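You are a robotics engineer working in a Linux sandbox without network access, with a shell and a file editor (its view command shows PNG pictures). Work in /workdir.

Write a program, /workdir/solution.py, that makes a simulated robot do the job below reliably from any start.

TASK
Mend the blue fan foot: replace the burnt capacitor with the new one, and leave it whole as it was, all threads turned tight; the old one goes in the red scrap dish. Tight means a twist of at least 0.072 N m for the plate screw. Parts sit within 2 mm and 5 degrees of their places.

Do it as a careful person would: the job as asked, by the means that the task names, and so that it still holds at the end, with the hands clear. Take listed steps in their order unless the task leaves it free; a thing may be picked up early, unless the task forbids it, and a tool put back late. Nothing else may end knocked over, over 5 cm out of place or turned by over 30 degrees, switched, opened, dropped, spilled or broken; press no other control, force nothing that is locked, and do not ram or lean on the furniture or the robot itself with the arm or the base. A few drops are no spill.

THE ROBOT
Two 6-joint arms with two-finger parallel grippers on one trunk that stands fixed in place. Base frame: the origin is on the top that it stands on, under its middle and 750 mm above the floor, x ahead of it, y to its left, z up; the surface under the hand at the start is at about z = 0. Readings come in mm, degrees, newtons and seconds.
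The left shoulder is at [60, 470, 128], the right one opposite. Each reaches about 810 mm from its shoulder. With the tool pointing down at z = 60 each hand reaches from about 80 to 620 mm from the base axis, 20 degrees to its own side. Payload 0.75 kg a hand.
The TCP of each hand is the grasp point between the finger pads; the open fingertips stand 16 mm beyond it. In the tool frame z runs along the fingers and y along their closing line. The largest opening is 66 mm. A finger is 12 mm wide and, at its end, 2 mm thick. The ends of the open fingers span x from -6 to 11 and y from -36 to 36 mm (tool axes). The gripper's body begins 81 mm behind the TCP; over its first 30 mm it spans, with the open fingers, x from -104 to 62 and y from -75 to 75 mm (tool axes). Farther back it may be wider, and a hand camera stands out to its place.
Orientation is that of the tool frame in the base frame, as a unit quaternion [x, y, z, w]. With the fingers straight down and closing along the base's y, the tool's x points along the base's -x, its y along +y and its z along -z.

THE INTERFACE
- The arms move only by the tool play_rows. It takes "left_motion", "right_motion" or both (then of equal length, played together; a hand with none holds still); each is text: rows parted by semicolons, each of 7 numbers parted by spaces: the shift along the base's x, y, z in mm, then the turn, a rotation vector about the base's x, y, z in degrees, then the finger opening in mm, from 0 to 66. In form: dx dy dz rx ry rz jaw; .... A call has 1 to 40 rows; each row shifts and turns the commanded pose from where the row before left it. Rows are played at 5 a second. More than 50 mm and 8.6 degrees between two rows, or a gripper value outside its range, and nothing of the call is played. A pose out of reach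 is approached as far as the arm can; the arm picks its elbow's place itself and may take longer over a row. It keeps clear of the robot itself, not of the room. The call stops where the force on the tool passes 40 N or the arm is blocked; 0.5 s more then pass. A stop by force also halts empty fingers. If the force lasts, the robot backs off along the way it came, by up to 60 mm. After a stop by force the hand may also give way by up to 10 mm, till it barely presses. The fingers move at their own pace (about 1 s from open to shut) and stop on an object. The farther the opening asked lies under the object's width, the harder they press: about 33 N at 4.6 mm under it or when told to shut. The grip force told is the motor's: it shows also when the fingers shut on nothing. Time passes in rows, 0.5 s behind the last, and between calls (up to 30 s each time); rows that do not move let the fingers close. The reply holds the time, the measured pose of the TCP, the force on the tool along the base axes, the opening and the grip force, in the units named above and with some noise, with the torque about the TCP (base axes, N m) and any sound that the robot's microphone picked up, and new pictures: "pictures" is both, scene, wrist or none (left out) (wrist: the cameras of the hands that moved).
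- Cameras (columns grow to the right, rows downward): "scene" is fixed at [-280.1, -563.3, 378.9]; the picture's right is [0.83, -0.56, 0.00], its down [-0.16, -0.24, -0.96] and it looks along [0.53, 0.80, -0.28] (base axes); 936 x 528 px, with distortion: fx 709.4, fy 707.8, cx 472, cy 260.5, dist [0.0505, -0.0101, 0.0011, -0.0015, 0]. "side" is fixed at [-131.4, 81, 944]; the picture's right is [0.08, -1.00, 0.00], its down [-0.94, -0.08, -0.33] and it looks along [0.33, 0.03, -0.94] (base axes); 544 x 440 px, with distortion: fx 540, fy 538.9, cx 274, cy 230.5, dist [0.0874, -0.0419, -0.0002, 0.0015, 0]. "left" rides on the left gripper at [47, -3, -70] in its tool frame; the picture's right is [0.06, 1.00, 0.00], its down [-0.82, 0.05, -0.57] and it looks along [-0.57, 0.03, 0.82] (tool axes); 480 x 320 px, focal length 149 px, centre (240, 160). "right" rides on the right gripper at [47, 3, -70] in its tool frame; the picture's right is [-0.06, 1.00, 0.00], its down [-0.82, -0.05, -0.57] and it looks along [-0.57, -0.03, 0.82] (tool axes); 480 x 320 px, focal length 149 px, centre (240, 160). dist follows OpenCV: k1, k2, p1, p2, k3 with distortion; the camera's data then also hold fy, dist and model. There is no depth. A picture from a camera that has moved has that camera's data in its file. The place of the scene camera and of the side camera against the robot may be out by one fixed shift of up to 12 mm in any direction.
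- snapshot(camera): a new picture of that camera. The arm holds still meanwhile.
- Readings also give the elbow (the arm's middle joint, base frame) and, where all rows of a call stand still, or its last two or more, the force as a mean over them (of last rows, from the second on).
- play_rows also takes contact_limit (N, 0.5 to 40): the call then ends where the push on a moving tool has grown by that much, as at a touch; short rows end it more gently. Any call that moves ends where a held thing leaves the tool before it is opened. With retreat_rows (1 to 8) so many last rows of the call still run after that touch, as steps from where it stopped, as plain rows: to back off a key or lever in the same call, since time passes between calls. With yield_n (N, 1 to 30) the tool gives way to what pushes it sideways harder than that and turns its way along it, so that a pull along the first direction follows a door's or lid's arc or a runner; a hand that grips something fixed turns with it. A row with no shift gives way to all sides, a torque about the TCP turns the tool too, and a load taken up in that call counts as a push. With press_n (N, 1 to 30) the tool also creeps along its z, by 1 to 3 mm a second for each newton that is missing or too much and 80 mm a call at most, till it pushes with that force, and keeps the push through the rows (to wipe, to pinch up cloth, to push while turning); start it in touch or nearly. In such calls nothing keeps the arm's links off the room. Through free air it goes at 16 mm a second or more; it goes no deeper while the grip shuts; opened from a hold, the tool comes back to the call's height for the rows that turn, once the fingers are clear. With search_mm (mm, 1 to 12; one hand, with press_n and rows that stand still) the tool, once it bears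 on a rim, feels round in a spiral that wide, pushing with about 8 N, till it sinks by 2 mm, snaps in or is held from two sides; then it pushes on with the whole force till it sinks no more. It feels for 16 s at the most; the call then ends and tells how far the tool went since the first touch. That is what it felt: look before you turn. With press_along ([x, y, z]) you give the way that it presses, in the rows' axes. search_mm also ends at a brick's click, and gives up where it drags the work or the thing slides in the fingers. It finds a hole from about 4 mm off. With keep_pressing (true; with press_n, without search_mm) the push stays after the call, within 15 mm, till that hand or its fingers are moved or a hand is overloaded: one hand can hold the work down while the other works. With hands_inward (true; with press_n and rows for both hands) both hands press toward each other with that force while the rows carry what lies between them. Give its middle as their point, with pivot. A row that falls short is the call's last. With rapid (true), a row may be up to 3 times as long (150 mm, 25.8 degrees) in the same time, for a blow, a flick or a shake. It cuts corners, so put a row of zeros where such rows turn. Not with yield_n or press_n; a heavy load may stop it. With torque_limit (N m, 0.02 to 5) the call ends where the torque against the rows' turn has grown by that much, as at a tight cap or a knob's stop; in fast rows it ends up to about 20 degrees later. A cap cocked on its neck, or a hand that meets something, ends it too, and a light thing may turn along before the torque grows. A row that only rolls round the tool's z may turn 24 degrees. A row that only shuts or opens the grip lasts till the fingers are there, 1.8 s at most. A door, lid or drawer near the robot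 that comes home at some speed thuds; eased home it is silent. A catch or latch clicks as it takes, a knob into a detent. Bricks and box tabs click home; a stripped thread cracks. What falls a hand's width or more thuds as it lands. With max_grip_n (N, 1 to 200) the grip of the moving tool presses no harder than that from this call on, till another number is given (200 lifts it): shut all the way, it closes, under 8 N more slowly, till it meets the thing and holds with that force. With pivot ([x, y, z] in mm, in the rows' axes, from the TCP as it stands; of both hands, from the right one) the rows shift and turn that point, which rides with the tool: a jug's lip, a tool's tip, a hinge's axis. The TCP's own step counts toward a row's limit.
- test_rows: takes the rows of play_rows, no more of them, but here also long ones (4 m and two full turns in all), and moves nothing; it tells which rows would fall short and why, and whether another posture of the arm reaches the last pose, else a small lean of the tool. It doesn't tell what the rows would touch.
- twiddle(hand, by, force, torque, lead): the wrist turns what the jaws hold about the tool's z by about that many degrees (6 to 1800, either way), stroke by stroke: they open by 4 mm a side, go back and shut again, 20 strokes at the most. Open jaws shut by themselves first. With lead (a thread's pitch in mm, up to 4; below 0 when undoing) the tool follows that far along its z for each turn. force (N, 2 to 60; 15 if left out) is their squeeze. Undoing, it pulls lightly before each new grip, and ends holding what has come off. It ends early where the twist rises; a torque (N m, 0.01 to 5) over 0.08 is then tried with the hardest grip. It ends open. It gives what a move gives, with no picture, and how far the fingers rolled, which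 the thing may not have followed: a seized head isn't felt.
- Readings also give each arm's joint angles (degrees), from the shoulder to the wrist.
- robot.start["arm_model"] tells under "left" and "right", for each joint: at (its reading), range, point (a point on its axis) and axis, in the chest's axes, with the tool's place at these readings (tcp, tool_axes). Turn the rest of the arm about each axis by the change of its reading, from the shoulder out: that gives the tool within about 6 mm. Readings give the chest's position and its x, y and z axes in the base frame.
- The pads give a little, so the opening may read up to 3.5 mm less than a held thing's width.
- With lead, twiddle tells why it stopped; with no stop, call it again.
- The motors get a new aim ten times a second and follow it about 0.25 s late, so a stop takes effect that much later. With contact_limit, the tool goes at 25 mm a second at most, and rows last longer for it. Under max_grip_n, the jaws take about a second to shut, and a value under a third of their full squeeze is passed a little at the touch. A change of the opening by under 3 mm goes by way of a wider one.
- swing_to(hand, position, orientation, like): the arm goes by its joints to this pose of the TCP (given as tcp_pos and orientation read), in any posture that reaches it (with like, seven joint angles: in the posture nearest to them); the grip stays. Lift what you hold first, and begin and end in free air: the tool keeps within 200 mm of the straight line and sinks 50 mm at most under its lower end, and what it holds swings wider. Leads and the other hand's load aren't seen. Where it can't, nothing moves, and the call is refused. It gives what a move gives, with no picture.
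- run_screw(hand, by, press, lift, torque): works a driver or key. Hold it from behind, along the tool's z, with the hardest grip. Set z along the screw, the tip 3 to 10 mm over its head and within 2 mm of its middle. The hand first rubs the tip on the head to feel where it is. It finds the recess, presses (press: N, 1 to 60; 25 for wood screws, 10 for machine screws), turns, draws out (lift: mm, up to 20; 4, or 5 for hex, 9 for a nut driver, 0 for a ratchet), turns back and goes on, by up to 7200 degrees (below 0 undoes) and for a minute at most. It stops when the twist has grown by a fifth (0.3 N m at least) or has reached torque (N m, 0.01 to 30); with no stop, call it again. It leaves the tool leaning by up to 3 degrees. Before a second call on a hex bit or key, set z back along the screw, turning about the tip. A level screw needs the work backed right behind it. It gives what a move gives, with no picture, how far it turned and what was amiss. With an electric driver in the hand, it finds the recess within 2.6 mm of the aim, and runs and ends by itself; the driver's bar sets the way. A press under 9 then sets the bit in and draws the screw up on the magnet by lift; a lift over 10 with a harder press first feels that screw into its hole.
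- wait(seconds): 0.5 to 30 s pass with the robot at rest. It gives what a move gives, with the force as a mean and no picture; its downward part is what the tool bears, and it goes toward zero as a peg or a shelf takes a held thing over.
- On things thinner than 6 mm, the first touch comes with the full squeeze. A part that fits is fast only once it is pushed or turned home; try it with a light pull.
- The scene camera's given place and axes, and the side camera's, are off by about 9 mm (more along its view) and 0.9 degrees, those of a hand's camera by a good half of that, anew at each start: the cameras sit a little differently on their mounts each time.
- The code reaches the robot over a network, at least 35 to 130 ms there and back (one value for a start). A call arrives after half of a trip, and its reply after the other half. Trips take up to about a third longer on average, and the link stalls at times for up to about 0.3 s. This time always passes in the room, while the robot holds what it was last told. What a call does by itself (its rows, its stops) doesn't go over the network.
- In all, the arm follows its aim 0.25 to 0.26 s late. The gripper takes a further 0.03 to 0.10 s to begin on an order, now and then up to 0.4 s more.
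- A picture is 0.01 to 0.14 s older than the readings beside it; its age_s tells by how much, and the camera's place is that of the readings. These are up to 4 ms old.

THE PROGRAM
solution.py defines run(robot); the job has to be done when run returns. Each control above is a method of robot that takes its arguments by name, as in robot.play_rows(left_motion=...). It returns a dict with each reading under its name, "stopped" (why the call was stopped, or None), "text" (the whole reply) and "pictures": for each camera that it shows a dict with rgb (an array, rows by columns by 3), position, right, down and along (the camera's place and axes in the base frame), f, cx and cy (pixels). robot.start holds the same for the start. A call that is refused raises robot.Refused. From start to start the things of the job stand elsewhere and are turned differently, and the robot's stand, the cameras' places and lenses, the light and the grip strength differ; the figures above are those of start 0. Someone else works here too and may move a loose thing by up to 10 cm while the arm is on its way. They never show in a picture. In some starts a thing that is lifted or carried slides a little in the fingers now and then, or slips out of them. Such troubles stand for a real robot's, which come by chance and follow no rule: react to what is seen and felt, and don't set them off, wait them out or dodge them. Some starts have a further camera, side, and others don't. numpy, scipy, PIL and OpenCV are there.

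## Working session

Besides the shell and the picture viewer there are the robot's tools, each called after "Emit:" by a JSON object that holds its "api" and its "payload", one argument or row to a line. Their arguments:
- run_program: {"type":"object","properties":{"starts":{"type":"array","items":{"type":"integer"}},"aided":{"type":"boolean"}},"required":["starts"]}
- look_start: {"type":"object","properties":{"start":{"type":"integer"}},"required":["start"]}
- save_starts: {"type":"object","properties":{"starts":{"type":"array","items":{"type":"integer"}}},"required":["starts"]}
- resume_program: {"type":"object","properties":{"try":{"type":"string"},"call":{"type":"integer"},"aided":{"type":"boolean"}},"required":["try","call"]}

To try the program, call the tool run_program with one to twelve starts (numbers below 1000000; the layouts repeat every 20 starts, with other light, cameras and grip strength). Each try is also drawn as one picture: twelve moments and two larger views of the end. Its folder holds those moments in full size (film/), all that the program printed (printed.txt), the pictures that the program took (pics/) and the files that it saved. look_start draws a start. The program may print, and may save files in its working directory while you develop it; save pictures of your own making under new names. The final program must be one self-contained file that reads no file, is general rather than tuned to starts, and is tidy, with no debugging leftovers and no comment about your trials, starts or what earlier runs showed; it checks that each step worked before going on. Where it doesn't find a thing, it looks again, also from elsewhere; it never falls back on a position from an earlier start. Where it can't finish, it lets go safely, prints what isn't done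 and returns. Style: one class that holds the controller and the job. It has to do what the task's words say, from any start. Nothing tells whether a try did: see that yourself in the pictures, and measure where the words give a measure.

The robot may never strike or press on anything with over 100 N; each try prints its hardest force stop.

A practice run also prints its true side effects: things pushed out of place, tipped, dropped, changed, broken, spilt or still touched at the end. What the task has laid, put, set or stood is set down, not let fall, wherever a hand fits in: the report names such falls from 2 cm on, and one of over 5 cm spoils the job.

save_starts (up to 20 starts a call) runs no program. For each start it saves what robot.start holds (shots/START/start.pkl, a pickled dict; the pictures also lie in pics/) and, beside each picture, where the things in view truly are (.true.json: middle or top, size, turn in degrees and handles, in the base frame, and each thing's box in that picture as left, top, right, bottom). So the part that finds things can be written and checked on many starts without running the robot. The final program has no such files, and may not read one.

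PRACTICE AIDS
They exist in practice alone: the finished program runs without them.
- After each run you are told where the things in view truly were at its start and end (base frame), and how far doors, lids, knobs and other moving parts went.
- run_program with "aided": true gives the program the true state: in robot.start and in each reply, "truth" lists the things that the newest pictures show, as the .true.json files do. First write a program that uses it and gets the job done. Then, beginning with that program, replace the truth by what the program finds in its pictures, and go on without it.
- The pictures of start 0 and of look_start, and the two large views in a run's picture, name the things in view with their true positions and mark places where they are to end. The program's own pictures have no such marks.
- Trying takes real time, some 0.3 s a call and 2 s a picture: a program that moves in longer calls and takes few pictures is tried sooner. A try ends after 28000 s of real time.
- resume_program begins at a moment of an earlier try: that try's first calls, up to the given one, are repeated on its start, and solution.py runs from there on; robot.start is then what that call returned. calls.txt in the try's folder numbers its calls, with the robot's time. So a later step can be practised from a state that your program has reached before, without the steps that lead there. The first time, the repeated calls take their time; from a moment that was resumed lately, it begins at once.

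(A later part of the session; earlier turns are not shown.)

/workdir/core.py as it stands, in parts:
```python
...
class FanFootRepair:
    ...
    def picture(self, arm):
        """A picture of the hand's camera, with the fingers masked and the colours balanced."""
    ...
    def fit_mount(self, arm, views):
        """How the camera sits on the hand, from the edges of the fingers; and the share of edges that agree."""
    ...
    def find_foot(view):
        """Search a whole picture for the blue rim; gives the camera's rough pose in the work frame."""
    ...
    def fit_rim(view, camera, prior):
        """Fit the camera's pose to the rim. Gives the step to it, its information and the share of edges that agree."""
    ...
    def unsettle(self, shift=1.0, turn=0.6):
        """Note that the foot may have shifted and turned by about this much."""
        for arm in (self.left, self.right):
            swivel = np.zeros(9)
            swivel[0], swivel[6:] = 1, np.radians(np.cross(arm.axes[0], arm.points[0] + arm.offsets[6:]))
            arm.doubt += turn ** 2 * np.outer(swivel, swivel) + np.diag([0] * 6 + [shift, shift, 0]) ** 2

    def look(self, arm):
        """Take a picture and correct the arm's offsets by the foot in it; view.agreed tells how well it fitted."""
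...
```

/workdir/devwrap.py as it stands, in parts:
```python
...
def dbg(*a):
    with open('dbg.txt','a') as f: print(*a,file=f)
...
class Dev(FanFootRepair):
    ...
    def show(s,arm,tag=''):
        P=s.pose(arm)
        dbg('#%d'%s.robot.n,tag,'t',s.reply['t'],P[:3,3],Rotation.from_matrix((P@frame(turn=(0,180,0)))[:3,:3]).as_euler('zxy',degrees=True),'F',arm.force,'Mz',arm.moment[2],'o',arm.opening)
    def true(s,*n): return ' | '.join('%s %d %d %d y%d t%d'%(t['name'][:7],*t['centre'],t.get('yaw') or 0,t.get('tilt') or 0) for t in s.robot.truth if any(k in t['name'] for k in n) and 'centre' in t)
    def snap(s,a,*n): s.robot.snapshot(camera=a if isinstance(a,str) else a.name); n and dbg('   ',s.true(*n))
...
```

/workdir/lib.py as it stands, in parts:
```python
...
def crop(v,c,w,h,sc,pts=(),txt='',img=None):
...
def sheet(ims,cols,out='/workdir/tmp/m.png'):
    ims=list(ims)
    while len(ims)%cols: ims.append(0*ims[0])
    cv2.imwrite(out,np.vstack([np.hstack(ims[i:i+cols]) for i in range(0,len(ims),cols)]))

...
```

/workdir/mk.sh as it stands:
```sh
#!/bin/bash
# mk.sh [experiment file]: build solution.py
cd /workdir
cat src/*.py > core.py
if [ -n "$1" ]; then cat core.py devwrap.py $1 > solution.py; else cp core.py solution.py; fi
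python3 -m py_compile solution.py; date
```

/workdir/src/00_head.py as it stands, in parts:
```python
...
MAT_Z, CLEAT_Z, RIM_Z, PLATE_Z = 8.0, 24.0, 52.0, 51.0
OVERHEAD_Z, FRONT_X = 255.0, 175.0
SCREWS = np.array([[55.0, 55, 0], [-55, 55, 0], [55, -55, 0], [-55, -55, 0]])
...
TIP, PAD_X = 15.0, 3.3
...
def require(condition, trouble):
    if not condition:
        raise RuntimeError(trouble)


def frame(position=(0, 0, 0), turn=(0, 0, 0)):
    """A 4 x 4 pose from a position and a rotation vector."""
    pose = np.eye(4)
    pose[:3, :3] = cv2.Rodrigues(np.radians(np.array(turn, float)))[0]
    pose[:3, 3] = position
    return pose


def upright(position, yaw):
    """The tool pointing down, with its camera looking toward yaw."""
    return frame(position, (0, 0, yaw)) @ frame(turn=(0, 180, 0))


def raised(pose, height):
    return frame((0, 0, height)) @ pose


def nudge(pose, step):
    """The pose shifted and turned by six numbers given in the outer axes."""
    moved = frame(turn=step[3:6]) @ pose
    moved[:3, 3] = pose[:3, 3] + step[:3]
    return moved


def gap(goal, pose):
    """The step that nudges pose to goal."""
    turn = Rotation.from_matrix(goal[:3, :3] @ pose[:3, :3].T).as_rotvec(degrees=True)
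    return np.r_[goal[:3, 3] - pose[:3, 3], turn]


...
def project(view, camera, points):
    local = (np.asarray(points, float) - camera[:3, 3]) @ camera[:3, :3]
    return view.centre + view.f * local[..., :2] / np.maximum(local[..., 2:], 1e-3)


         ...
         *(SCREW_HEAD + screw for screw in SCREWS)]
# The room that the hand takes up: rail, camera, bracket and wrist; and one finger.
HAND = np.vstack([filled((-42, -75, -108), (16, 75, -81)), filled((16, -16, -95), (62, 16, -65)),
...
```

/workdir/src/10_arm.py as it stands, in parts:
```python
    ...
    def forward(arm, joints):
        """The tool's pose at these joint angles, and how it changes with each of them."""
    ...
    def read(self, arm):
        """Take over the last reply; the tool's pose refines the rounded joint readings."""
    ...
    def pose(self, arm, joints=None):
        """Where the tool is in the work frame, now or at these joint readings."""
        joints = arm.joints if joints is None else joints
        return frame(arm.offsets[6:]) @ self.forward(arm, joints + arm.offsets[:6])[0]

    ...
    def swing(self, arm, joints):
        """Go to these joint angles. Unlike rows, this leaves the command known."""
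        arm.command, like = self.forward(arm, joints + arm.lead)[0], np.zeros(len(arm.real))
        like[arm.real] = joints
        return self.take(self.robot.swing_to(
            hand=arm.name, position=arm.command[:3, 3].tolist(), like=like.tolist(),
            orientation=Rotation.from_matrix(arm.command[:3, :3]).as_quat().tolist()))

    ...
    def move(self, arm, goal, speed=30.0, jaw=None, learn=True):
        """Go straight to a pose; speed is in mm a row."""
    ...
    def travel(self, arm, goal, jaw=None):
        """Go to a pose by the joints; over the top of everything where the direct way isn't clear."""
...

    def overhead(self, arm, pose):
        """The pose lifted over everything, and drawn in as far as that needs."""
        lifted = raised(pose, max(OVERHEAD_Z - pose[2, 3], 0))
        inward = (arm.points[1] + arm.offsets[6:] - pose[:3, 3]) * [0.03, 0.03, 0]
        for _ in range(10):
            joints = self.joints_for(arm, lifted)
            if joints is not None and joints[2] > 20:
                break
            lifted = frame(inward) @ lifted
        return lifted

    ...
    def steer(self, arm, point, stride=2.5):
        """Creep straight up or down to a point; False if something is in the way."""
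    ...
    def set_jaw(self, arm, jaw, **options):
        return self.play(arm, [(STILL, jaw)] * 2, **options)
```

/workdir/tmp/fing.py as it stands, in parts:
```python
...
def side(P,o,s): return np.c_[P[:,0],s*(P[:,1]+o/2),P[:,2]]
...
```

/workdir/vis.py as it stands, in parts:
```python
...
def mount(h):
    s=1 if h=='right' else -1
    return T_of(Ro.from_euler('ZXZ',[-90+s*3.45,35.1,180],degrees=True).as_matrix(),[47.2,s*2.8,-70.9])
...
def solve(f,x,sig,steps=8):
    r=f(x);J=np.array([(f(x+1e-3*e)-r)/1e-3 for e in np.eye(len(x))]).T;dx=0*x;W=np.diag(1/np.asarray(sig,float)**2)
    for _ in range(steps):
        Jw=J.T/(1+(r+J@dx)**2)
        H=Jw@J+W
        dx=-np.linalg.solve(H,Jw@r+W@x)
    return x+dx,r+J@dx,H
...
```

View /workdir/start0/pics/000_scene.png

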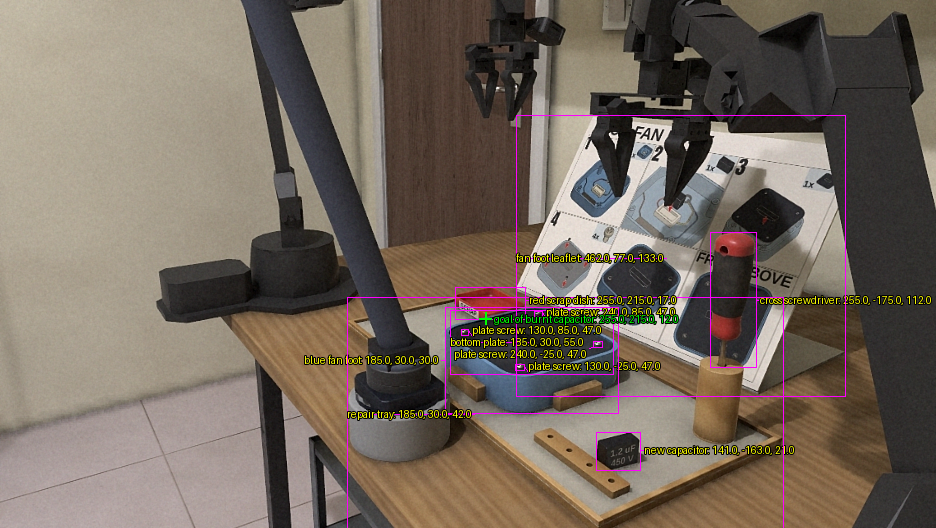

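View /workdir/start0/pics/000_side.png

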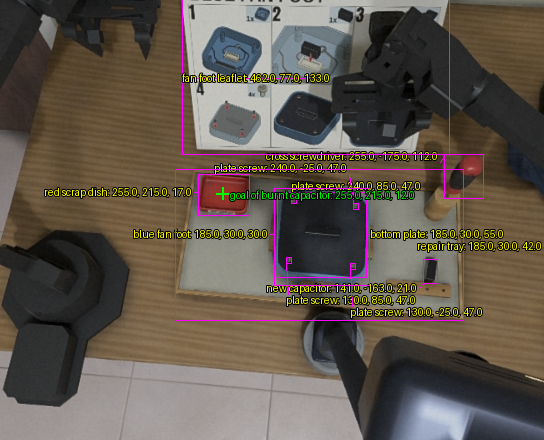

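```bash
cd /workdir && grep -A1 drag runs/019_start20/dbg.txt | cut -c1-260 | head -20
cat > src/30_setup.py <<'EOF'
    # ------------------------------------------------------------------ getting ready

    def park(self, arm):
        """Draw the hand up and back to its own side."""
        shoulder = arm.points[1] + arm.offsets[6:]
        self.move(arm, self.overhead(arm, self.pose(arm), PARK_Z), 40)
        self.move(arm, upright((shoulder[0] + 130, shoulder[1] - 130 * arm.side, PARK_Z), -60 * arm.side), 40)

    def calibrate(self, arm, spot):
        """Learn how the camera sits on the hand, and where the foot is; the search begins at a spot in the base frame."""
        yaw = -90 * arm.side
        for aside in (0, 60, -40, 120):
            arm.offsets[:] = 0
            x, y = spot[0], spot[1] + aside * arm.side
            self.move(arm, upright((x, y + 60 * arm.side, PARK_Z), yaw), 40, jaw=30)
            views = [self.picture(arm)]
            self.move(arm, upright((x, y, 200 if aside < 100 else PARK_Z), yaw), 40, jaw=66)
            arm.mount, agreed = self.fit_mount(arm, views + [self.picture(arm)])
            view = self.picture(arm)
            camera = self.find_foot(view)
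            step, _, found = self.fit_rim(view, camera, np.diag(np.array([10, 10, 10, 3, 3, 3]) ** -2.0))
            if agreed > 0.5 and found > 0.6:
                break
        else:
            raise RuntimeError(f"the {arm.name} camera doesn't find the fan foot")
        tool = nudge(camera, step) @ np.linalg.inv(arm.mount)
        arm.offsets[6:8] = gap(tool, self.pose(arm))[:2]
        for _ in range(3):
            slopes = np.c_[self.forward(arm, arm.joints + arm.offsets[:6])[1], np.eye(6)[:, :3]]
            expected = slopes @ arm.doubt @ slopes.T + np.diag([2, 2, 2, 0.5, 0.5, 0.5]) ** 2
            arm.offsets += arm.doubt @ slopes.T @ np.linalg.solve(expected, gap(tool, self.pose(arm)))
        for (x, y, z), turn in (((0, 20, 140), 0), ((0, 20, 130), 80), ((40, 40, 125), 0)):
            self.move(arm, upright((x, y * arm.side, z), yaw + turn * arm.side))
            self.look(arm)
        self.inspect(arm)

    def inspect(self, arm):
        """Look at the foot from above till its place is certain; gives the last view."""
        for x, y, z in ((0, 20, 120), (0, 15, 110), (20, 30, 140), (-20, 10, 150), (0, 20, 120)):
            self.travel(arm, upright((x, y * arm.side, z), -90 * arm.side), jaw=66)
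            view = self.look(arm)
            if view.agreed > 0.6 and np.linalg.norm(view.surprise[:3]) < 2.5:
                return view
            self.unsettle(3, 1)
        raise RuntimeError("the fan foot isn't seen in its place")

    def slide_tray(self, arm, distance):
        """Shift the tray along its length by the rib of the screwed-on plate; gives how far it went."""
        self.inspect(arm)
        require(self.grasp(arm, SEAT @ RIB_GRIP, 34), "the plate's rib can't be gripped")
        start = self.pose(arm)
        for _ in range(3):
            lacking = distance - gap(self.pose(arm), start)[1]
            if abs(lacking) > 8:
                self.move(arm, frame((0, distance + 8 * np.sign(lacking), 0)) @ start, 8, learn=False)
        moved = gap(self.pose(arm), start)
        self.move(arm, self.pose(arm), learn=False)
        self.set_jaw(arm, 34)
        self.move(arm, raised(self.pose(arm), 25))
        for each in (self.left, self.right):
            each.offsets[6:8] -= moved[:2]
        self.unsettle(4, 2)
        self.inspect(arm)
        return moved[1]

    def grasp(self, arm, grip, jaw):
        """Come down on a thing and shut the fingers on it; False if they don't get it."""
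        self.travel(arm, raised(grip, 40), jaw)
        self.move(arm, raised(grip, 14), 15)
        if self.steer(arm, grip[:3, 3]) and self.set_jaw(arm, 0) and arm.opening > 3:
            return True
        self.set_jaw(arm, jaw)
        self.move(arm, raised(grip, 40))
        return False

EOF
python3 - <<'EOF'
import re
p='/workdir/src/00_head.py'; s=open(p).read()
s=s.replace("OVERHEAD_Z, FRONT_X = 255.0, 175.0","OVERHEAD_Z, PARK_Z, FRONT_X = 255.0, 270.0, 175.0")
s=s.replace("# The room that the hand takes up","SEAT, RIB_GRIP = frame((0, 0, PLATE_Z)), upright((0, 0, 18), -90) @ frame((-PAD_X, 0, 0))\n# The room that the hand takes up")
open(p,'w').write(s)
p='/workdir/src/10_arm.py'; s=open(p).read()
s=s.replace("def overhead(self, arm, pose):","def overhead(self, arm, pose, height=OVERHEAD_Z):").replace("max(OVERHEAD_Z - pose[2, 3], 0)","max(height - pose[2, 3], 0)")
open(p,'w').write(s)
EOF
cat > e.py <<'EOF'
def T(d,name):
    d.snap('scene'); O=np.array([t for t in d.robot.truth if 'blue fan' in t['name']][0]['centre'])*[1,1,0]
    t=[t for t in d.robot.truth if name in t['name']][0]; return np.array(t['centre'])-O,t,O
def main(d):
    L,R=d.left,d.right
    for a in (L,R): d.swing(a,a.joints)
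    d.park(R); d.calibrate(L,(175,35)); dbg(L.offsets,d.true('blue fan'))
    way=d.slide_tray(L,-40+L.offsets[7]); d.snap('scene'); dbg(way,L.offsets,d.true('blue fan','tray','driver','new cap','dish'))
    for p in ((0,100,220),(0,190,220)):
        d.travel(L,upright(p,-90),66); d.snap(L); d.show(L,'survey')
    d.park(L); d.calibrate(R,-L.offsets[6:8]-[10,15]); dbg(R.offsets)
    d.holder=np.array([71,-205,83.])
    for p in ((20,-80,255),(0,-170,255)):
        d.travel(R,upright(p,90),66); d.snap(R); d.show(R,'survey')
    c,t,O=T(d,'driver'); h=np.array(t['handles'][0])-O; u=(h-c)/np.linalg.norm(h-c)
    p=c+u*(148-c[2])/u[2]; dbg('driver',c,h,p)
    d.move(R,upright((p[0],p[1],255),50),jaw=66); d.snap(R); d.show(R,'over')
    d.move(R,upright((p[0],p[1],215),50)); d.snap(R); d.show(R,'over2')
    d.move(R,upright((p[0],p[1],160),50),15); d.snap(R); d.steer(R,p); d.show(R,'at'); d.snap(R); d.set_jaw(R,0); d.show(R,'grip'); d.snap(R,'driver')
    d.pick=d.pose(R)
    d.move(R,raised(d.pick,80),8); d.snap(R,'driver'); d.show(R,'up')
    d.move(R,raised(d.pick,100),8); d.snap(R,'driver'); d.show(R,'up2')
    d.move(R,upright((20,-130,245),70)); d.snap(R,'driver'); d.show(R,'mat')
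    d.move(R,upright((55,-55,215),70)); d.look(R); d.show(R,'screw'); dbg(d.true('driver','blue fan'))
EOF
./mk.sh e.py; python3 - <<'EOF'
import pickle
for s in range(0,20,3):
    d=pickle.load(open(f'/workdir/shots/{s}/start.pkl','rb')); print(s,d['left_tcp_pos'],d['right_tcp_pos'])
print(d['arm_model']['right']['range'])
EOF
```

```text
#33 drag t 65.4 [-0.32 -2.80 69.23] [90.30  1.61 -0.44] F [ 1.40 11.00  0.30] Mz -0.06 o 13.6
[('blue fan ', 185.0, 26.0, 30.0, -90.0, 0), ('repair tr', 184.0, 27.0, 42.0, -90.0, 0), ('cross scr', 256.0, -178.0, 112.0, 169.0, 87), ('fan foot ', 462.0, 77.0, 133.0, -86.0, 0)]
#35 drag t 67.8 [ -2.72 -14.00  69.39] [90.36  1.34 -0.21] F [-0.70  5.20  0.00] Mz -0.01 o 13.6
[('blue fan ', 182.0, 15.0, 30.0, -90.0, 0), ('repair tr', 182.0, 16.0, 42.0, -90.0, 0), ('cross scr', 253.0, -190.0, 112.0, 157.0, 87), ('fan foot ', 462.0, 77.0, 133.0, -86.0, 0)]
#37 drag t 70.3 [ -4.64 -31.19  69.17] [90.69  1.75 -0.31] F [ 1.20 11.10  1.00] Mz -0.12 o 13.6
[('blue fan ', 181.0, -2.0, 30.0, -90.0, 0), ('repair tr', 181.0, -1.0, 42.0, -90.0, 0), ('cross scr', 252.0, -206.0, 112.0, 157.0, 87), ('fan foot ', 462.0, 77.0, 133.0, -86.0, 0)]
#39 drag t 73.0 [ -5.57 -56.13  69.54] [90.67  1.93 -0.18] F [ 0.50 11.20  0.90] Mz -0.04 o 13.6
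[('blue fan ', 180.0, -27.0, 30.0, -89.0, 0), ('repair tr', 180.0, -26.0, 42.0, -89.0, 0), ('cross scr', 252.0, -231.0, 112.0, 157.0, 88), ('fan foot ', 462.0, 77.0, 133.0, -86.0, 0)]
#41 drag t 75.4 [ -2.05 -47.62  68.74] [90.25 -1.24  0.36] F [ -3.60 -12.50   3.00] Mz 0.1 o 13.6
[('blue fan ', 183.0, -20.0, 30.0, -89.0, 0), ('repair tr', 182.0, -20.0, 42.0, -89.0, 0), ('cross scr', 254.0, -225.0, 112.0, 164.0, 88), ('fan foot ', 462.0, 77.0, 133.0, -86.0, 0)]
#43 drag t 78.3 [ 4.68 -8.59 68.44] [89.77 -1.57  0.10] F [ -0.80 -11.60   7.00] Mz 0.06 o 13.6
[('blue fan ', 190.0, 19.0, 30.0, -90.0, 0), ('repair tr', 189.0, 18.0, 42.0, -90.0, 0), ('cross scr', 259.0, -186.0, 112.0, -177.0, 87), ('fan foot ', 462.0, 77.0, 133.0, -86.0, 0)]
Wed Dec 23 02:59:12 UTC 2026
0 [367.5, 358.5, 278.1] [285.7, -25.9, 230.0]
3 [404.0, 431.4, 282.5] [286.6, -18.3, 229.9]
6 [312.1, 279.4, 323.7] [345.6, -62.9, 230.0]
9 [287.3, 304.8, 350.8] [285.6, -21.0, 229.6]
12 [301.2, 291.6, 331.4] [395.0, -469.7, 202.5]
15 [317.2, 273.0, 300.2] [284.3, -43.5, 273.6]
18 [326.5, 134.9, 266.5] [333.3, -111.5, 230.9]
[[-175.0, 175.0], [-104.0, 70.0], [0.0, 0.0], [2.0, 178.0], [-175.0, 175.0], [-105.0, 126.0], [-175.0, 175.0]]
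```

Emit:
{"api": "run_program", "payload": {
  "starts": [101,102,107,108,110,112,118,119],
  "aided": true
}}

```text
start 101: the program ran to its end; ended at 115 s after 82 calls; force stops 0; side effects: rp driver is still touched; picture: runs/028_start101/film.png
truly, at the start (base frame, mm): bottom plate middle [185.0, 30.0, 55.0], turned -90.0 degrees; new capacitor middle [323.0, -64.0, 13.0], turned 53.0 degrees; plate screw middle [130.0, 85.0, 47.0], turned -90.0 degrees; plate screw middle [240.0, 85.0, 47.0], turned -90.0 degrees; plate screw middle [130.0, -25.0, 47.0], turned -90.0 degrees; plate screw middle [240.0, -25.0, 47.0], turned -90.0 degrees; red scrap dish top [240.0, 176.0, 12.0], turned 151.0 degrees; cross screwdriver middle [255.0, -175.0, 112.0], turned 173.0 degrees; blue fan foot middle [185.0, 30.0, 30.0], turned -90.0 degrees; repair tray middle [185.0, 30.0, 42.0], turned -90.0 degrees; fan foot leaflet middle [472.0, 103.0, 133.0], turned -89.0 degrees; red scrap dish middle [240.0, 176.0, 17.0], turned 151.0 degrees
truly, at the end (base frame, mm): bottom plate middle [192.0, -37.0, 55.0], turned -90.0 degrees; new capacitor middle [326.0, -66.0, 13.0], turned 63.0 degrees; plate screw middle [137.0, 18.0, 47.0], turned -90.0 degrees; plate screw middle [247.0, 18.0, 47.0], turned -90.0 degrees; plate screw middle [137.0, -92.0, 47.0], turned -90.0 degrees; plate screw middle [247.0, -92.0, 47.0], turned -90.0 degrees; red scrap dish top [246.0, 111.0, 12.0], turned 151.0 degrees; cross screwdriver middle [245.0, -92.0, 178.0], turned -151.0 degrees; blue fan foot middle [192.0, -37.0, 30.0], turned -90.0 degrees; repair tray middle [191.0, -36.0, 42.0], turned -90.0 degrees; red scrap dish middle [246.0, 111.0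, 17.0], turned 151.0 degrees; fan foot leaflet middle [472.0, 103.0, 133.0], turned -89.0 degrees; blue work shorts middle [391.0, -455.0, 29.0], its own corners (two of the hem, then the upper outer ends) [[356.0, -501.0, 2.0], [453.0, -490.0, 1.0], [458.0, -496.0, 35.0], [391.0, -542.0, 1.0]], the middle of its top edge [479.0, -444.0, 55.0], 24% lying open

start 102: the program ran to its end; ended at 112 s after 84 calls; force stops 0; side effects: rp driver is still touched; picture: runs/028_start102/film.png
truly, at the start (base frame, mm): bottom plate middle [185.0, 30.0, 55.0], turned -90.0 degrees; new capacitor middle [229.0, -117.0, 21.0], turned 30.0 degrees; plate screw middle [130.0, 85.0, 47.0], turned -90.0 degrees; plate screw middle [240.0, 85.0, 47.0], turned -90.0 degrees; plate screw middle [130.0, -25.0, 47.0], turned -90.0 degrees; plate screw middle [240.0, -25.0, 47.0], turned -90.0 degrees; red scrap dish top [126.0, 179.0, 12.0], turned -60.0 degrees; cross screwdriver middle [257.0, -175.0, 112.0], turned 176.0 degrees; blue fan foot middle [185.0, 30.0, 30.0], turned -90.0 degrees; repair tray middle [185.0, 30.0, 42.0], turned -90.0 degrees; fan foot leaflet middle [466.0, 172.0, 133.0], turned -96.0 degrees; red scrap dish middle [126.0, 179.0, 17.0], turned -60.0 degrees
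truly, at the end (base frame, mm): bottom plate middle [191.0, -38.0, 55.0], turned -90.0 degrees; new capacitor middle [236.0, -183.0, 21.0], turned 30.0 degrees; plate screw middle [136.0, 17.0, 47.0], turned -90.0 degrees; plate screw middle [246.0, 18.0, 47.0], turned -90.0 degrees; plate screw middle [136.0, -93.0, 47.0], turned -90.0 degrees; plate screw middle [246.0, -92.0, 47.0], turned -90.0 degrees; red scrap dish top [131.0, 113.0, 12.0], turned -60.0 degrees; cross screwdriver middle [242.0, -94.0, 180.0], turned -161.0 degrees; blue fan foot middle [191.0, -38.0, 30.0], turned -90.0 degrees; repair tray middle [191.0, -37.0, 42.0], turned -90.0 degrees; red scrap dish middle [131.0, 113.0, 17.0], turned -60.0 degrees; fan foot leaflet middle [466.0, 172.0, 133.0], turned -96.0 degrees; blue work shorts middle [390.0, -455.0, 29.0], its own corners (two of the hem, then the upper outer ends) [[356.0, -501.0, 2.0], [452.0, -490.0, 1.0], [458.0, -496.0, 35.0], [391.0, -542.0, 1.0]], the middle of its top edge [479.0, -444.0, 55.0], 24% lying open

start 107: the program ran to its end; ended at 121 s after 84 calls; force stops 0; side effects: rp driver is still touched; picture: runs/028_start107/film.png
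truly, at the start (base frame, mm): bottom plate middle [185.0, 80.0, 55.0], turned -90.0 degrees; new capacitor middle [248.0, -62.0, 21.0], turned -102.0 degrees; red scrap dish top [255.0, 265.0, 12.0], turned -90.0 degrees; blue work shorts middle [390.0, -405.0, 29.0], its own corners (two of the hem, then the upper outer ends) [[356.0, -451.0, 2.0], [452.0, -440.0, 1.0], [458.0, -446.0, 35.0], [391.0, -492.0, 1.0]], the middle of its top edge [479.0, -394.0, 55.0], 24% lying open; cross screwdriver middle [257.0, -125.0, 112.0], turned 176.0 degrees; red scrap dish middle [255.0, 265.0, 17.0], turned -90.0 degrees; fan foot leaflet middle [444.0, 173.0, 133.0], turned -91.0 degrees
truly, at the end (base frame, mm): bottom plate middle [193.0, -34.0, 55.0], turned -90.0 degrees; new capacitor middle [257.0, -174.0, 21.0], turned -101.0 degrees; plate screw middle [139.0, -89.0, 47.0], turned -90.0 degrees; plate screw middle [249.0, -88.0, 47.0], turned -90.0 degrees; red scrap dish top [261.0, 154.0, 12.0], turned -89.0 degrees; cross screwdriver middle [243.0, -91.0, 179.0], turned -164.0 degrees; blue fan foot middle [193.0, -34.0, 30.0], turned -90.0 degrees; repair tray middle [193.0, -33.0, 42.0], turned -90.0 degrees; red scrap dish middle [261.0, 154.0, 17.0], turned -89.0 degrees; fan foot leaflet middle [444.0, 173.0, 133.0], turned -91.0 degrees; blue work shorts middle [390.0, -405.0, 29.0], its own corners (two of the hem, then the upper outer ends) [[356.0, -451.0, 2.0], [452.0, -440.0, 1.0], [458.0, -446.0, 35.0], [391.0, -492.0, 1.0]], the middle of its top edge [479.0, -394.0, 55.0], 24% lying open

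start 108: the program ran to its end; ended at 113 s after 83 calls; force stops 0; side effects: rp driver is still touched; picture: runs/028_start108/film.png
truly, at the start (base frame, mm): bottom plate middle [185.0, 80.0, 55.0], turned -90.0 degrees; new capacitor middle [183.0, -119.0, 21.0], turned 70.0 degrees; red scrap dish top [217.0, 218.0, 12.0], turned 5.0 degrees; blue work shorts middle [390.0, -405.0, 29.0], its own corners (two of the hem, then the upper outer ends) [[356.0, -451.0, 2.0], [452.0, -440.0, 1.0], [458.0, -446.0, 35.0], [391.0, -492.0, 1.0]], the middle of its top edge [479.0, -394.0, 55.0], 24% lying open; red scrap dish middle [217.0, 218.0, 17.0], turned 5.0 degrees; cross screwdriver middle [257.0, -125.0, 112.0], turned 176.0 degrees; fan foot leaflet middle [473.0, 156.0, 133.0], turned -78.0 degrees
truly, at the end (base frame, mm): bottom plate middle [194.0, -36.0, 55.0], turned -89.0 degrees; new capacitor middle [193.0, -234.0, 21.0], turned 71.0 degrees; plate screw middle [139.0, -91.0, 47.0], turned -89.0 degrees; plate screw middle [249.0, -90.0, 47.0], turned -89.0 degrees; red scrap dish top [224.0, 105.0, 12.0], turned 6.0 degrees; cross screwdriver middle [244.0, -92.0, 179.0], turned -168.0 degrees; blue fan foot middle [194.0, -36.0, 30.0], turned -89.0 degrees; repair tray middle [193.0, -35.0, 42.0], turned -89.0 degrees; red scrap dish middle [224.0, 105.0, 17.0], turned 6.0 degrees; fan foot leaflet middle [473.0, 156.0, 133.0], turned -78.0 degrees; blue work shorts middle [390.0, -405.0, 29.0], its own corners (two of the hem, then the upper outer ends) [[356.0, -451.0, 2.0], [452.0, -440.0, 1.0], [458.0, -446.0, 35.0], [391.0, -492.0, 1.0]], the middle of its top edge [479.0, -394.0, 55.0], 24% lying open

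start 110: the program ran to its end; ended at 113 s after 84 calls; force stops 0; side effects: rp driver is still touched; picture: runs/028_start110/film.png
truly, at the start (base frame, mm): bottom plate middle [185.0, 30.0, 55.0], turned -90.0 degrees; new capacitor middle [174.0, -180.0, 21.0], turned 84.0 degrees; plate screw middle [130.0, 85.0, 47.0], turned -90.0 degrees; plate screw middle [240.0, 85.0, 47.0], turned -90.0 degrees; plate screw middle [130.0, -25.0, 47.0], turned -90.0 degrees; plate screw middle [240.0, -25.0, 47.0], turned -90.0 degrees; red scrap dish top [228.0, 177.0, 12.0], turned 156.0 degrees; cross screwdriver middle [257.0, -175.0, 112.0], turned 176.0 degrees; fan foot leaflet middle [447.0, 140.0, 133.0], turned -96.0 degrees; repair tray middle [185.0, 30.0, 42.0], turned -90.0 degrees; blue fan foot middle [185.0, 30.0, 30.0], turned -90.0 degrees; red scrap dish middle [228.0, 177.0, 17.0], turned 156.0 degrees; blue work shorts middle [391.0, -455.0, 29.0], its own corners (two of the hem, then the upper outer ends) [[356.0, -501.0, 2.0], [453.0, -490.0, 1.0], [458.0, -496.0, 35.0], [391.0, -542.0, 1.0]], the middle of its top edge [479.0, -444.0, 55.0], 24% lying open
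truly, at the end (base frame, mm): bottom plate middle [190.0, -36.0, 55.0], turned -89.0 degrees; new capacitor middle [181.0, -245.0, 21.0], turned 85.0 degrees; plate screw middle [135.0, 19.0, 47.0], turned -89.0 degrees; plate screw middle [245.0, 20.0, 47.0], turned -89.0 degrees; plate screw middle [136.0, -91.0, 47.0], turned -89.0 degrees; plate screw middle [246.0, -90.0, 47.0], turned -89.0 degrees; red scrap dish top [231.0, 114.0, 12.0], turned 157.0 degrees; cross screwdriver middle [240.0, -92.0, 184.0], turned -159.0 degrees; blue fan foot middle [190.0, -36.0, 30.0], turned -89.0 degrees; repair tray middle [190.0, -35.0, 42.0], turned -89.0 degrees; red scrap dish middle [231.0, 114.0, 17.0], turned 157.0 degrees; fan foot leaflet middle [447.0, 140.0, 133.0], turned -96.0 degrees; blue work shorts middle [391.0, -455.0, 29.0], its own corners (two of the hem, then the upper outer ends) [[356.0, -501.0, 2.0], [453.0, -490.0, 1.0], [458.0, -496.0, 35.0], [391.0, -542.0, 1.0]], the middle of its top edge [479.0, -444.0, 55.0], 24% lying open

start 112: the program ran to its end; ended at 113 s after 82 calls; force stops 0; side effects: rp driver is still touched; picture: runs/028_start112/film.png
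truly, at the start (base frame, mm): bottom plate middle [185.0, 30.0, 55.0], turned -90.0 degrees; new capacitor middle [184.0, 173.0, 21.0], turned 88.0 degrees; plate screw middle [130.0, 85.0, 47.0], turned -90.0 degrees; plate screw middle [240.0, 85.0, 47.0], turned -90.0 degrees; plate screw middle [130.0, -25.0, 47.0], turned -90.0 degrees; plate screw middle [240.0, -25.0, 47.0], turned -90.0 degrees; red scrap dish top [255.0, 215.0, 12.0], turned -90.0 degrees; cross screwdriver middle [257.0, -175.0, 112.0], turned 176.0 degrees; blue fan foot middle [185.0, 30.0, 30.0], turned -90.0 degrees; repair tray middle [185.0, 30.0, 42.0], turned -90.0 degrees; fan foot leaflet middle [478.0, 93.0, 133.0], turned -98.0 degrees; red scrap dish middle [255.0, 215.0, 17.0], turned -90.0 degrees
truly, at the end (base frame, mm): bottom plate middle [192.0, -40.0, 55.0], turned -89.0 degrees; new capacitor middle [190.0, 105.0, 21.0], turned 89.0 degrees; plate screw middle [137.0, 14.0, 47.0], turned -89.0 degrees; plate screw middle [247.0, 15.0, 47.0], turned -89.0 degrees; plate screw middle [138.0, -96.0, 47.0], turned -89.0 degrees; plate screw middle [248.0, -95.0, 47.0], turned -89.0 degrees; red scrap dish top [260.0, 147.0, 12.0], turned -89.0 degrees; cross screwdriver middle [242.0, -99.0, 181.0], turned -158.0 degrees; blue fan foot middle [192.0, -40.0, 30.0], turned -89.0 degrees; repair tray middle [192.0, -39.0, 42.0], turned -89.0 degrees; red scrap dish middle [260.0, 147.0, 17.0], turned -89.0 degrees; fan foot leaflet middle [478.0, 93.0, 133.0], turned -98.0 degrees; blue work shorts middle [391.0, -455.0, 29.0], its own corners (two of the hem, then the upper outer ends) [[356.0, -501.0, 2.0], [453.0, -490.0, 1.0], [458.0, -496.0, 35.0], [391.0,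 -542.0, 1.0]], the middle of its top edge [479.0, -444.0, 55.0], 24% lying open

start 118: the program ran to its end; ended at 109 s after 82 calls; force stops 0; side effects: rp driver is still touched; picture: runs/028_start118/film.png
truly, at the start (base frame, mm): bottom plate middle [185.0, -20.0, 55.0], turned -90.0 degrees; new capacitor middle [138.0, -132.0, 21.0], turned -142.0 degrees; plate screw middle [130.0, 35.0, 47.0], turned -90.0 degrees; plate screw middle [240.0, 35.0, 47.0], turned -90.0 degrees; plate screw middle [130.0, -75.0, 47.0], turned -90.0 degrees; plate screw middle [240.0, -75.0, 47.0], turned -90.0 degrees; red scrap dish top [143.0, 126.0, 12.0], turned -99.0 degrees; cross screwdriver middle [255.0, -225.0, 112.0], turned 173.0 degrees; fan foot leaflet middle [470.0, -45.0, 133.0], turned -101.0 degrees; repair tray middle [185.0, -20.0, 42.0], turned -90.0 degrees; blue fan foot middle [185.0, -20.0, 30.0], turned -90.0 degrees; red scrap dish middle [143.0, 126.0, 17.0], turned -99.0 degrees; blue work shorts middle [391.0, -505.0, 29.0], its own corners (two of the hem, then the upper outer ends) [[356.0, -551.0, 2.0], [453.0, -540.0, 1.0], [458.0, -546.0, 35.0], [391.0, -592.0, 1.0]], the middle of its top edge [479.0, -494.0, 55.0], 24% lying open
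truly, at the end (base frame, mm): bottom plate middle [188.0, -36.0, 55.0], turned -90.0 degrees; new capacitor middle [141.0, -147.0, 21.0], turned -142.0 degrees; plate screw middle [133.0, 19.0, 47.0], turned -90.0 degrees; plate screw middle [243.0, 19.0, 47.0], turned -90.0 degrees; plate screw middle [133.0, -91.0, 47.0], turned -90.0 degrees; plate screw middle [243.0, -91.0, 47.0], turned -90.0 degrees; red scrap dish top [145.0, 112.0, 12.0], turned -99.0 degrees; cross screwdriver middle [243.0, -93.0, 178.0], turned -138.0 degrees; blue fan foot middle [188.0, -36.0, 30.0], turned -90.0 degrees; repair tray middle [187.0, -35.0, 42.0], turned -90.0 degrees; fan foot leaflet middle [470.0, -45.0, 133.0], turned -101.0 degrees; red scrap dish middle [145.0, 112.0, 17.0], turned -99.0 degrees

start 119: the program ran to its end; ended at 114 s after 81 calls; force stops 0; side effects: rp driver is still touched; picture: runs/028_start119/film.png
truly, at the start (base frame, mm): bottom plate middle [185.0, 30.0, 55.0], turned -90.0 degrees; new capacitor middle [200.0, 139.0, 21.0], turned -20.0 degrees; plate screw middle [130.0, 85.0, 47.0], turned -90.0 degrees; plate screw middle [240.0, 85.0, 47.0], turned -90.0 degrees; plate screw middle [130.0, -25.0, 47.0], turned -90.0 degrees; plate screw middle [240.0, -25.0, 47.0], turned -90.0 degrees; red scrap dish top [255.0, 215.0, 12.0], turned -90.0 degrees; cross screwdriver middle [257.0, -175.0, 112.0], turned 176.0 degrees; fan foot leaflet middle [471.0, -4.0, 133.0], turned -102.0 degrees; blue fan foot middle [185.0, 30.0, 30.0], turned -90.0 degrees; repair tray middle [185.0, 30.0, 42.0], turned -90.0 degrees; red scrap dish middle [255.0, 215.0, 17.0], turned -90.0 degrees
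truly, at the end (base frame, mm): bottom plate middle [192.0, -38.0, 55.0], turned -90.0 degrees; new capacitor middle [206.0, 73.0, 21.0], turned -20.0 degrees; plate screw middle [137.0, 17.0, 47.0], turned -90.0 degrees; plate screw middle [247.0, 17.0, 47.0], turned -90.0 degrees; plate screw middle [138.0, -93.0, 47.0], turned -90.0 degrees; plate screw middle [248.0, -93.0, 47.0], turned -90.0 degrees; red scrap dish top [260.0, 150.0, 12.0], turned -89.0 degrees; cross screwdriver middle [242.0, -97.0, 180.0], turned -164.0 degrees; blue fan foot middle [192.0, -38.0, 30.0], turned -90.0 degrees; repair tray middle [192.0, -37.0, 42.0], turned -90.0 degrees; fan foot leaflet middle [471.0, -4.0, 133.0], turned -102.0 degrees; red scrap dish middle [260.0, 150.0, 17.0], turned -89.0 degrees; blue work shorts middle [390.0, -455.0, 29.0], its own corners (two of the hem, then the upper outer ends) [[356.0, -501.0, 2.0], [452.0, -490.0, 1.0], [458.0, -496.0, 35.0], [391.0, -542.0, 1.0]], the middle of its top edge [479.0, -444.0, 55.0], 24% lying open
```

```bash
cd /workdir && cut -c1-200 runs/028_start101/dbg.txt; for s in 102 107 108 110 112 118 119; do grep -E "grip t|look" runs/028_start$s/dbg.txt | tail -2 | cut -c1-150; done
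```

```text
#11 look left 0.91 [-0.97  0.52 -0.03 -0.08 -0.15  0.07]
#13 look left 0.94 [ 1.28 -1.02  0.19  0.05  0.27 -0.29]
#15 look left 0.90 [-0.53 -0.41  0.19 -0.05 -0.40 -0.14]
#17 look left 0.94 [ 0.04  0.01 -0.04  0.04 -0.06  0.12]
[   1.43    0.06    0.06   -1.22    1.10    0.22 -173.86  -28.73   -0.45] blue fa 185 30 30 y-90 t0
#19 look left 0.92 [ 0.03  0.00 -0.14 -0.01 -0.12  0.05]
#34 look left 0.94 [-0.29 -2.12 -0.15 -0.01  0.01 -0.17]
-69.70939674524578 [   1.57    0.11    0.04   -1.23    1.06    0.22 -178.23   39.35   -0.24] new cap 326 -66 13 y63 t0 | blue fa 192 -37 30 y-90 t0 | repair  191 -36 42 y-90 t0 | red scr 246 111 17 y1
#37 survey t 55.3 [  0.43  98.92 222.69] [-89.81  -0.43  -0.16] F [-0.10 -1.90  1.40] Mz 0.0 o 65.9
#39 survey t 57.9 [  0.25 189.99 223.41] [-89.92  -0.69  -0.17] F [-0.80 -0.30 -0.30] Mz 0.04 o 65.9
#48 look right 0.99 [-0.51 -0.97 -0.27  0.10 -0.26  0.02]
#50 look right 0.91 [-0.02  0.53  0.20 -0.06  0.03  0.12]
#52 look right 0.99 [-1.03 -0.44  0.38 -0.19 -0.39  0.02]
#54 look right 1.00 [-0.09  0.00 -0.14  0.07  0.01 -0.03]
[  -0.07    0.11    0.08    0.50    1.18   -1.61 -187.37   36.43   -0.35]
#56 survey t 85.3 [ 19.70 -81.16 254.08] [89.98 -0.07  0.02] F [-0.10 -1.60 -0.90] Mz -0.01 o 65.9
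#58 survey t 87.7 [   0.29 -169.27  258.77] [89.97  0.85 -0.42] F [1.00 1.00 0.40] Mz -0.01 o 65.9
driver [  70.00 -204.00  112.00] [  72.00 -204.00  169.00] [  71.26 -204.00  148.00]
#61 over t 90.8 [  70.49 -202.80  254.35] [50.17 -0.03 -0.04] F [ 0.20 -0.60  0.00] Mz 0.05 o 65.9
#63 over2 t 93.0 [  71.40 -203.50  215.92] [49.97  0.08 -0.15] F [0.20 0.60 0.00] Mz -0.05 o 65.9
#71 at t 101.9 [  71.55 -203.93  147.87] [49.99  0.66 -0.69] F [ 0.50 -0.20  0.70] Mz 0.01 o 65.9
#73 grip t 103.6 [  71.75 -204.23  147.68] [50.00  0.57 -0.73] F [0.80 0.10 4.30] Mz 0.06 o 27.4
    cross s 261 -240 112 y179 t88
    cross s 260 -242 191 y-177 t88
#76 up t 107.6 [  71.04 -205.16  226.18] [49.94  0.35 -0.50] F [-0.40 -0.20 -1.90] Mz -0.01 o 27.4
    cross s 261 -241 210 y-177 t88
#78 up2 t 110.0 [  71.58 -204.59  246.08] [49.94  0.34 -0.50] F [ 0.10 -1.00 -1.70] Mz 0.0 o 27.4
    cross s 209 -167 209 y-150 t87
#80 mat t 112.6 [  19.85 -129.63  244.07] [69.82 -0.08  0.15] F [-0.40 -0.60 -2.10] Mz 0.0 o 27.4
#82 look right 0.77 [ 0.31  0.65 -0.04  0.10  0.02 -0.01]
#82 screw t 115.2 [ 55.96 -54.86 213.22] [69.83 -0.17  0.21] F [ 0.10 -0.90 -1.50] Mz 0.02 o 27.4
cross s 245 -92 178 y-151 t87 | blue fa 192 -37 30 y-90 t0
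#75 grip t 100.9 [  73.09 -205.04  147.53] [50.14  0.20 -0.27] F [ 0.50 -0.80  4.00] Mz 0.02 o 27.5
#84 look right 0.75 [-0.07  0.82  0.01 -0.01  0.13 -0.02]
#75 grip t 109.6 [  72.70 -204.09  147.80] [50.05  0.55 -0.48] F [ 1.30 -0.20  4.90] Mz 0.01 o 27.5
#84 look right 0.75 [ 0.32  0.05 -0.20 -0.12 -0.06 -0.18]
#74 grip t 101.6 [  74.69 -205.16  147.07] [50.43  0.35 -0.36] F [ 0.40 -1.10  3.20] Mz 0.0 o 27.3
#83 look right 0.75 [ 0.31  0.06 -0.27 -0.25 -0.07 -0.15]
#75 grip t 101.7 [  76.84 -204.21  145.64] [49.78  0.49 -0.49] F [ 0.70 -1.00  4.20] Mz 0.02 o 27.0
#84 look right 0.77 [-0.17  0.85 -0.05 -0.13  0.15  0.02]
#73 grip t 101.9 [  75.57 -203.00  146.89] [50.23  0.33 -0.49] F [-0.10 -1.40  3.70] Mz 0.0 o 27.1
#82 look right 0.71 [ 0.28  0.94  0.26 -0.17  0.03 -0.04]
#73 grip t 98.1 [  73.85 -203.31  147.80] [50.12  0.56 -0.68] F [ 0.90 -0.60  5.00] Mz 0.02 o 27.6
#82 look right 0.78 [-0.27  0.71 -0.47 -0.04  0.02 -0.14]
#72 grip t 102.4 [  74.31 -204.18  147.51] [50.14  0.43 -0.50] F [0.00 0.10 4.50] Mz -0.03 o 27.2
#81 look right 0.76 [ 0.12 -0.54 -0.29 -0.13 -0.12 -0.06]
```

```bash
cd /workdir && cat > tmp/a.py <<'EOF'
from lib import *
ims=[]
for s in (101,110):
    V=list((n,v) for n,j,a,v,r in views(f'028_start{s}'))
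    print([n for n,v in V])
    ims+=[crop(v,(240,160),480,320,1,txt=n) for n,v in V[-11:]][:]
    if s==101: break
sheet(ims,3)
EOF
./py tmp/a.py
```

```text
[6, 8, 9, 11, 13, 15, 17, 19, 34, 37, 39, 43, 45, 46, 48, 50, 52, 54, 56, 58, 61, 63, 65, 72, 74, 76, 78, 80, 82]
```

View /workdir/tmp/m.png

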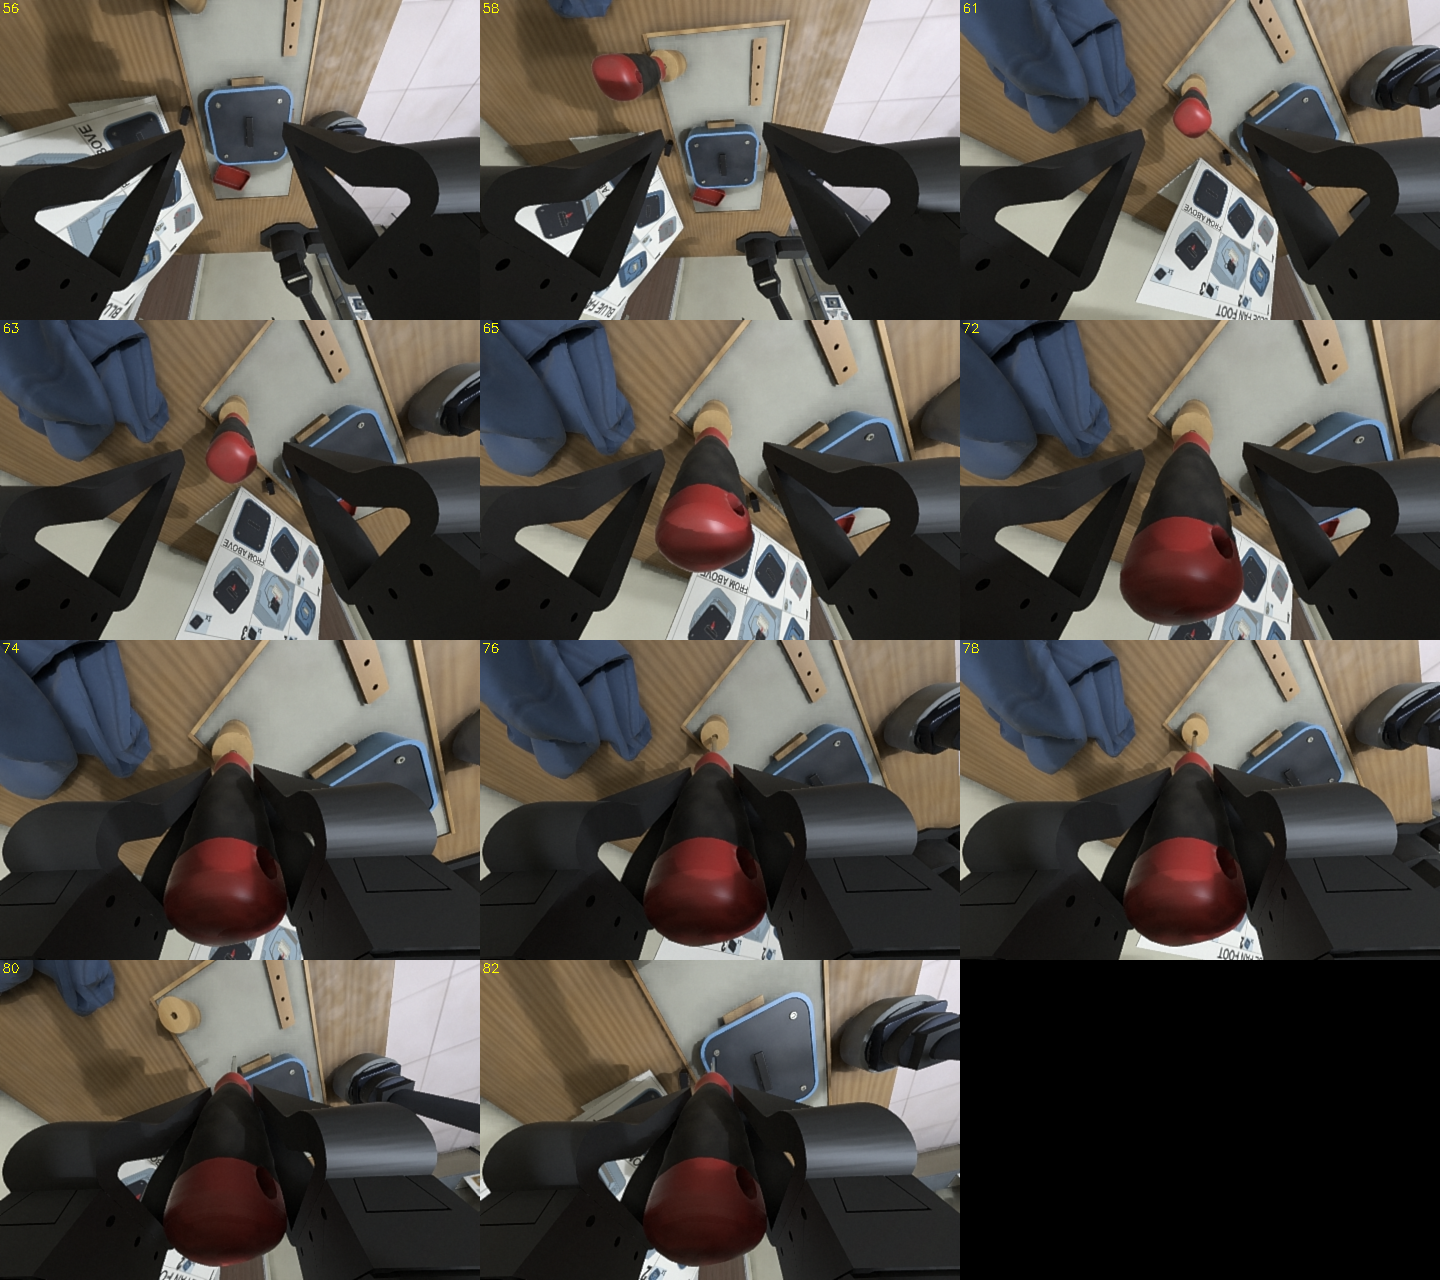

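```bash
cd /workdir && cat > tmp/a.py <<'EOF'
from lib import *
ims=[];big=[]
for s in (101,102,107,108,110,112,118,119):
    V=list((n,v,a.mount.copy()) for n,j,a,v,r in views(f'028_start{s}','right'))
    for n,v,M in V[-3:]:
        ims.append(crop(v,project(v,M,[0,0,138])+[0,6],36,40,5,[project(v,M,[0,0,138])],txt=f'{s} {n}'))
    if s in (107,108,118): big.append(crop(V[-9][1],(240,160),480,320,1))
sheet(ims[0::3]+ims[1::3]+ims[2::3],8)
cv2.imwrite('tmp/m.png',np.vstack([cv2.imread('tmp/m.png'),np.hstack(big)]))
EOF
./py tmp/a.py
```

```text
(no output)
```

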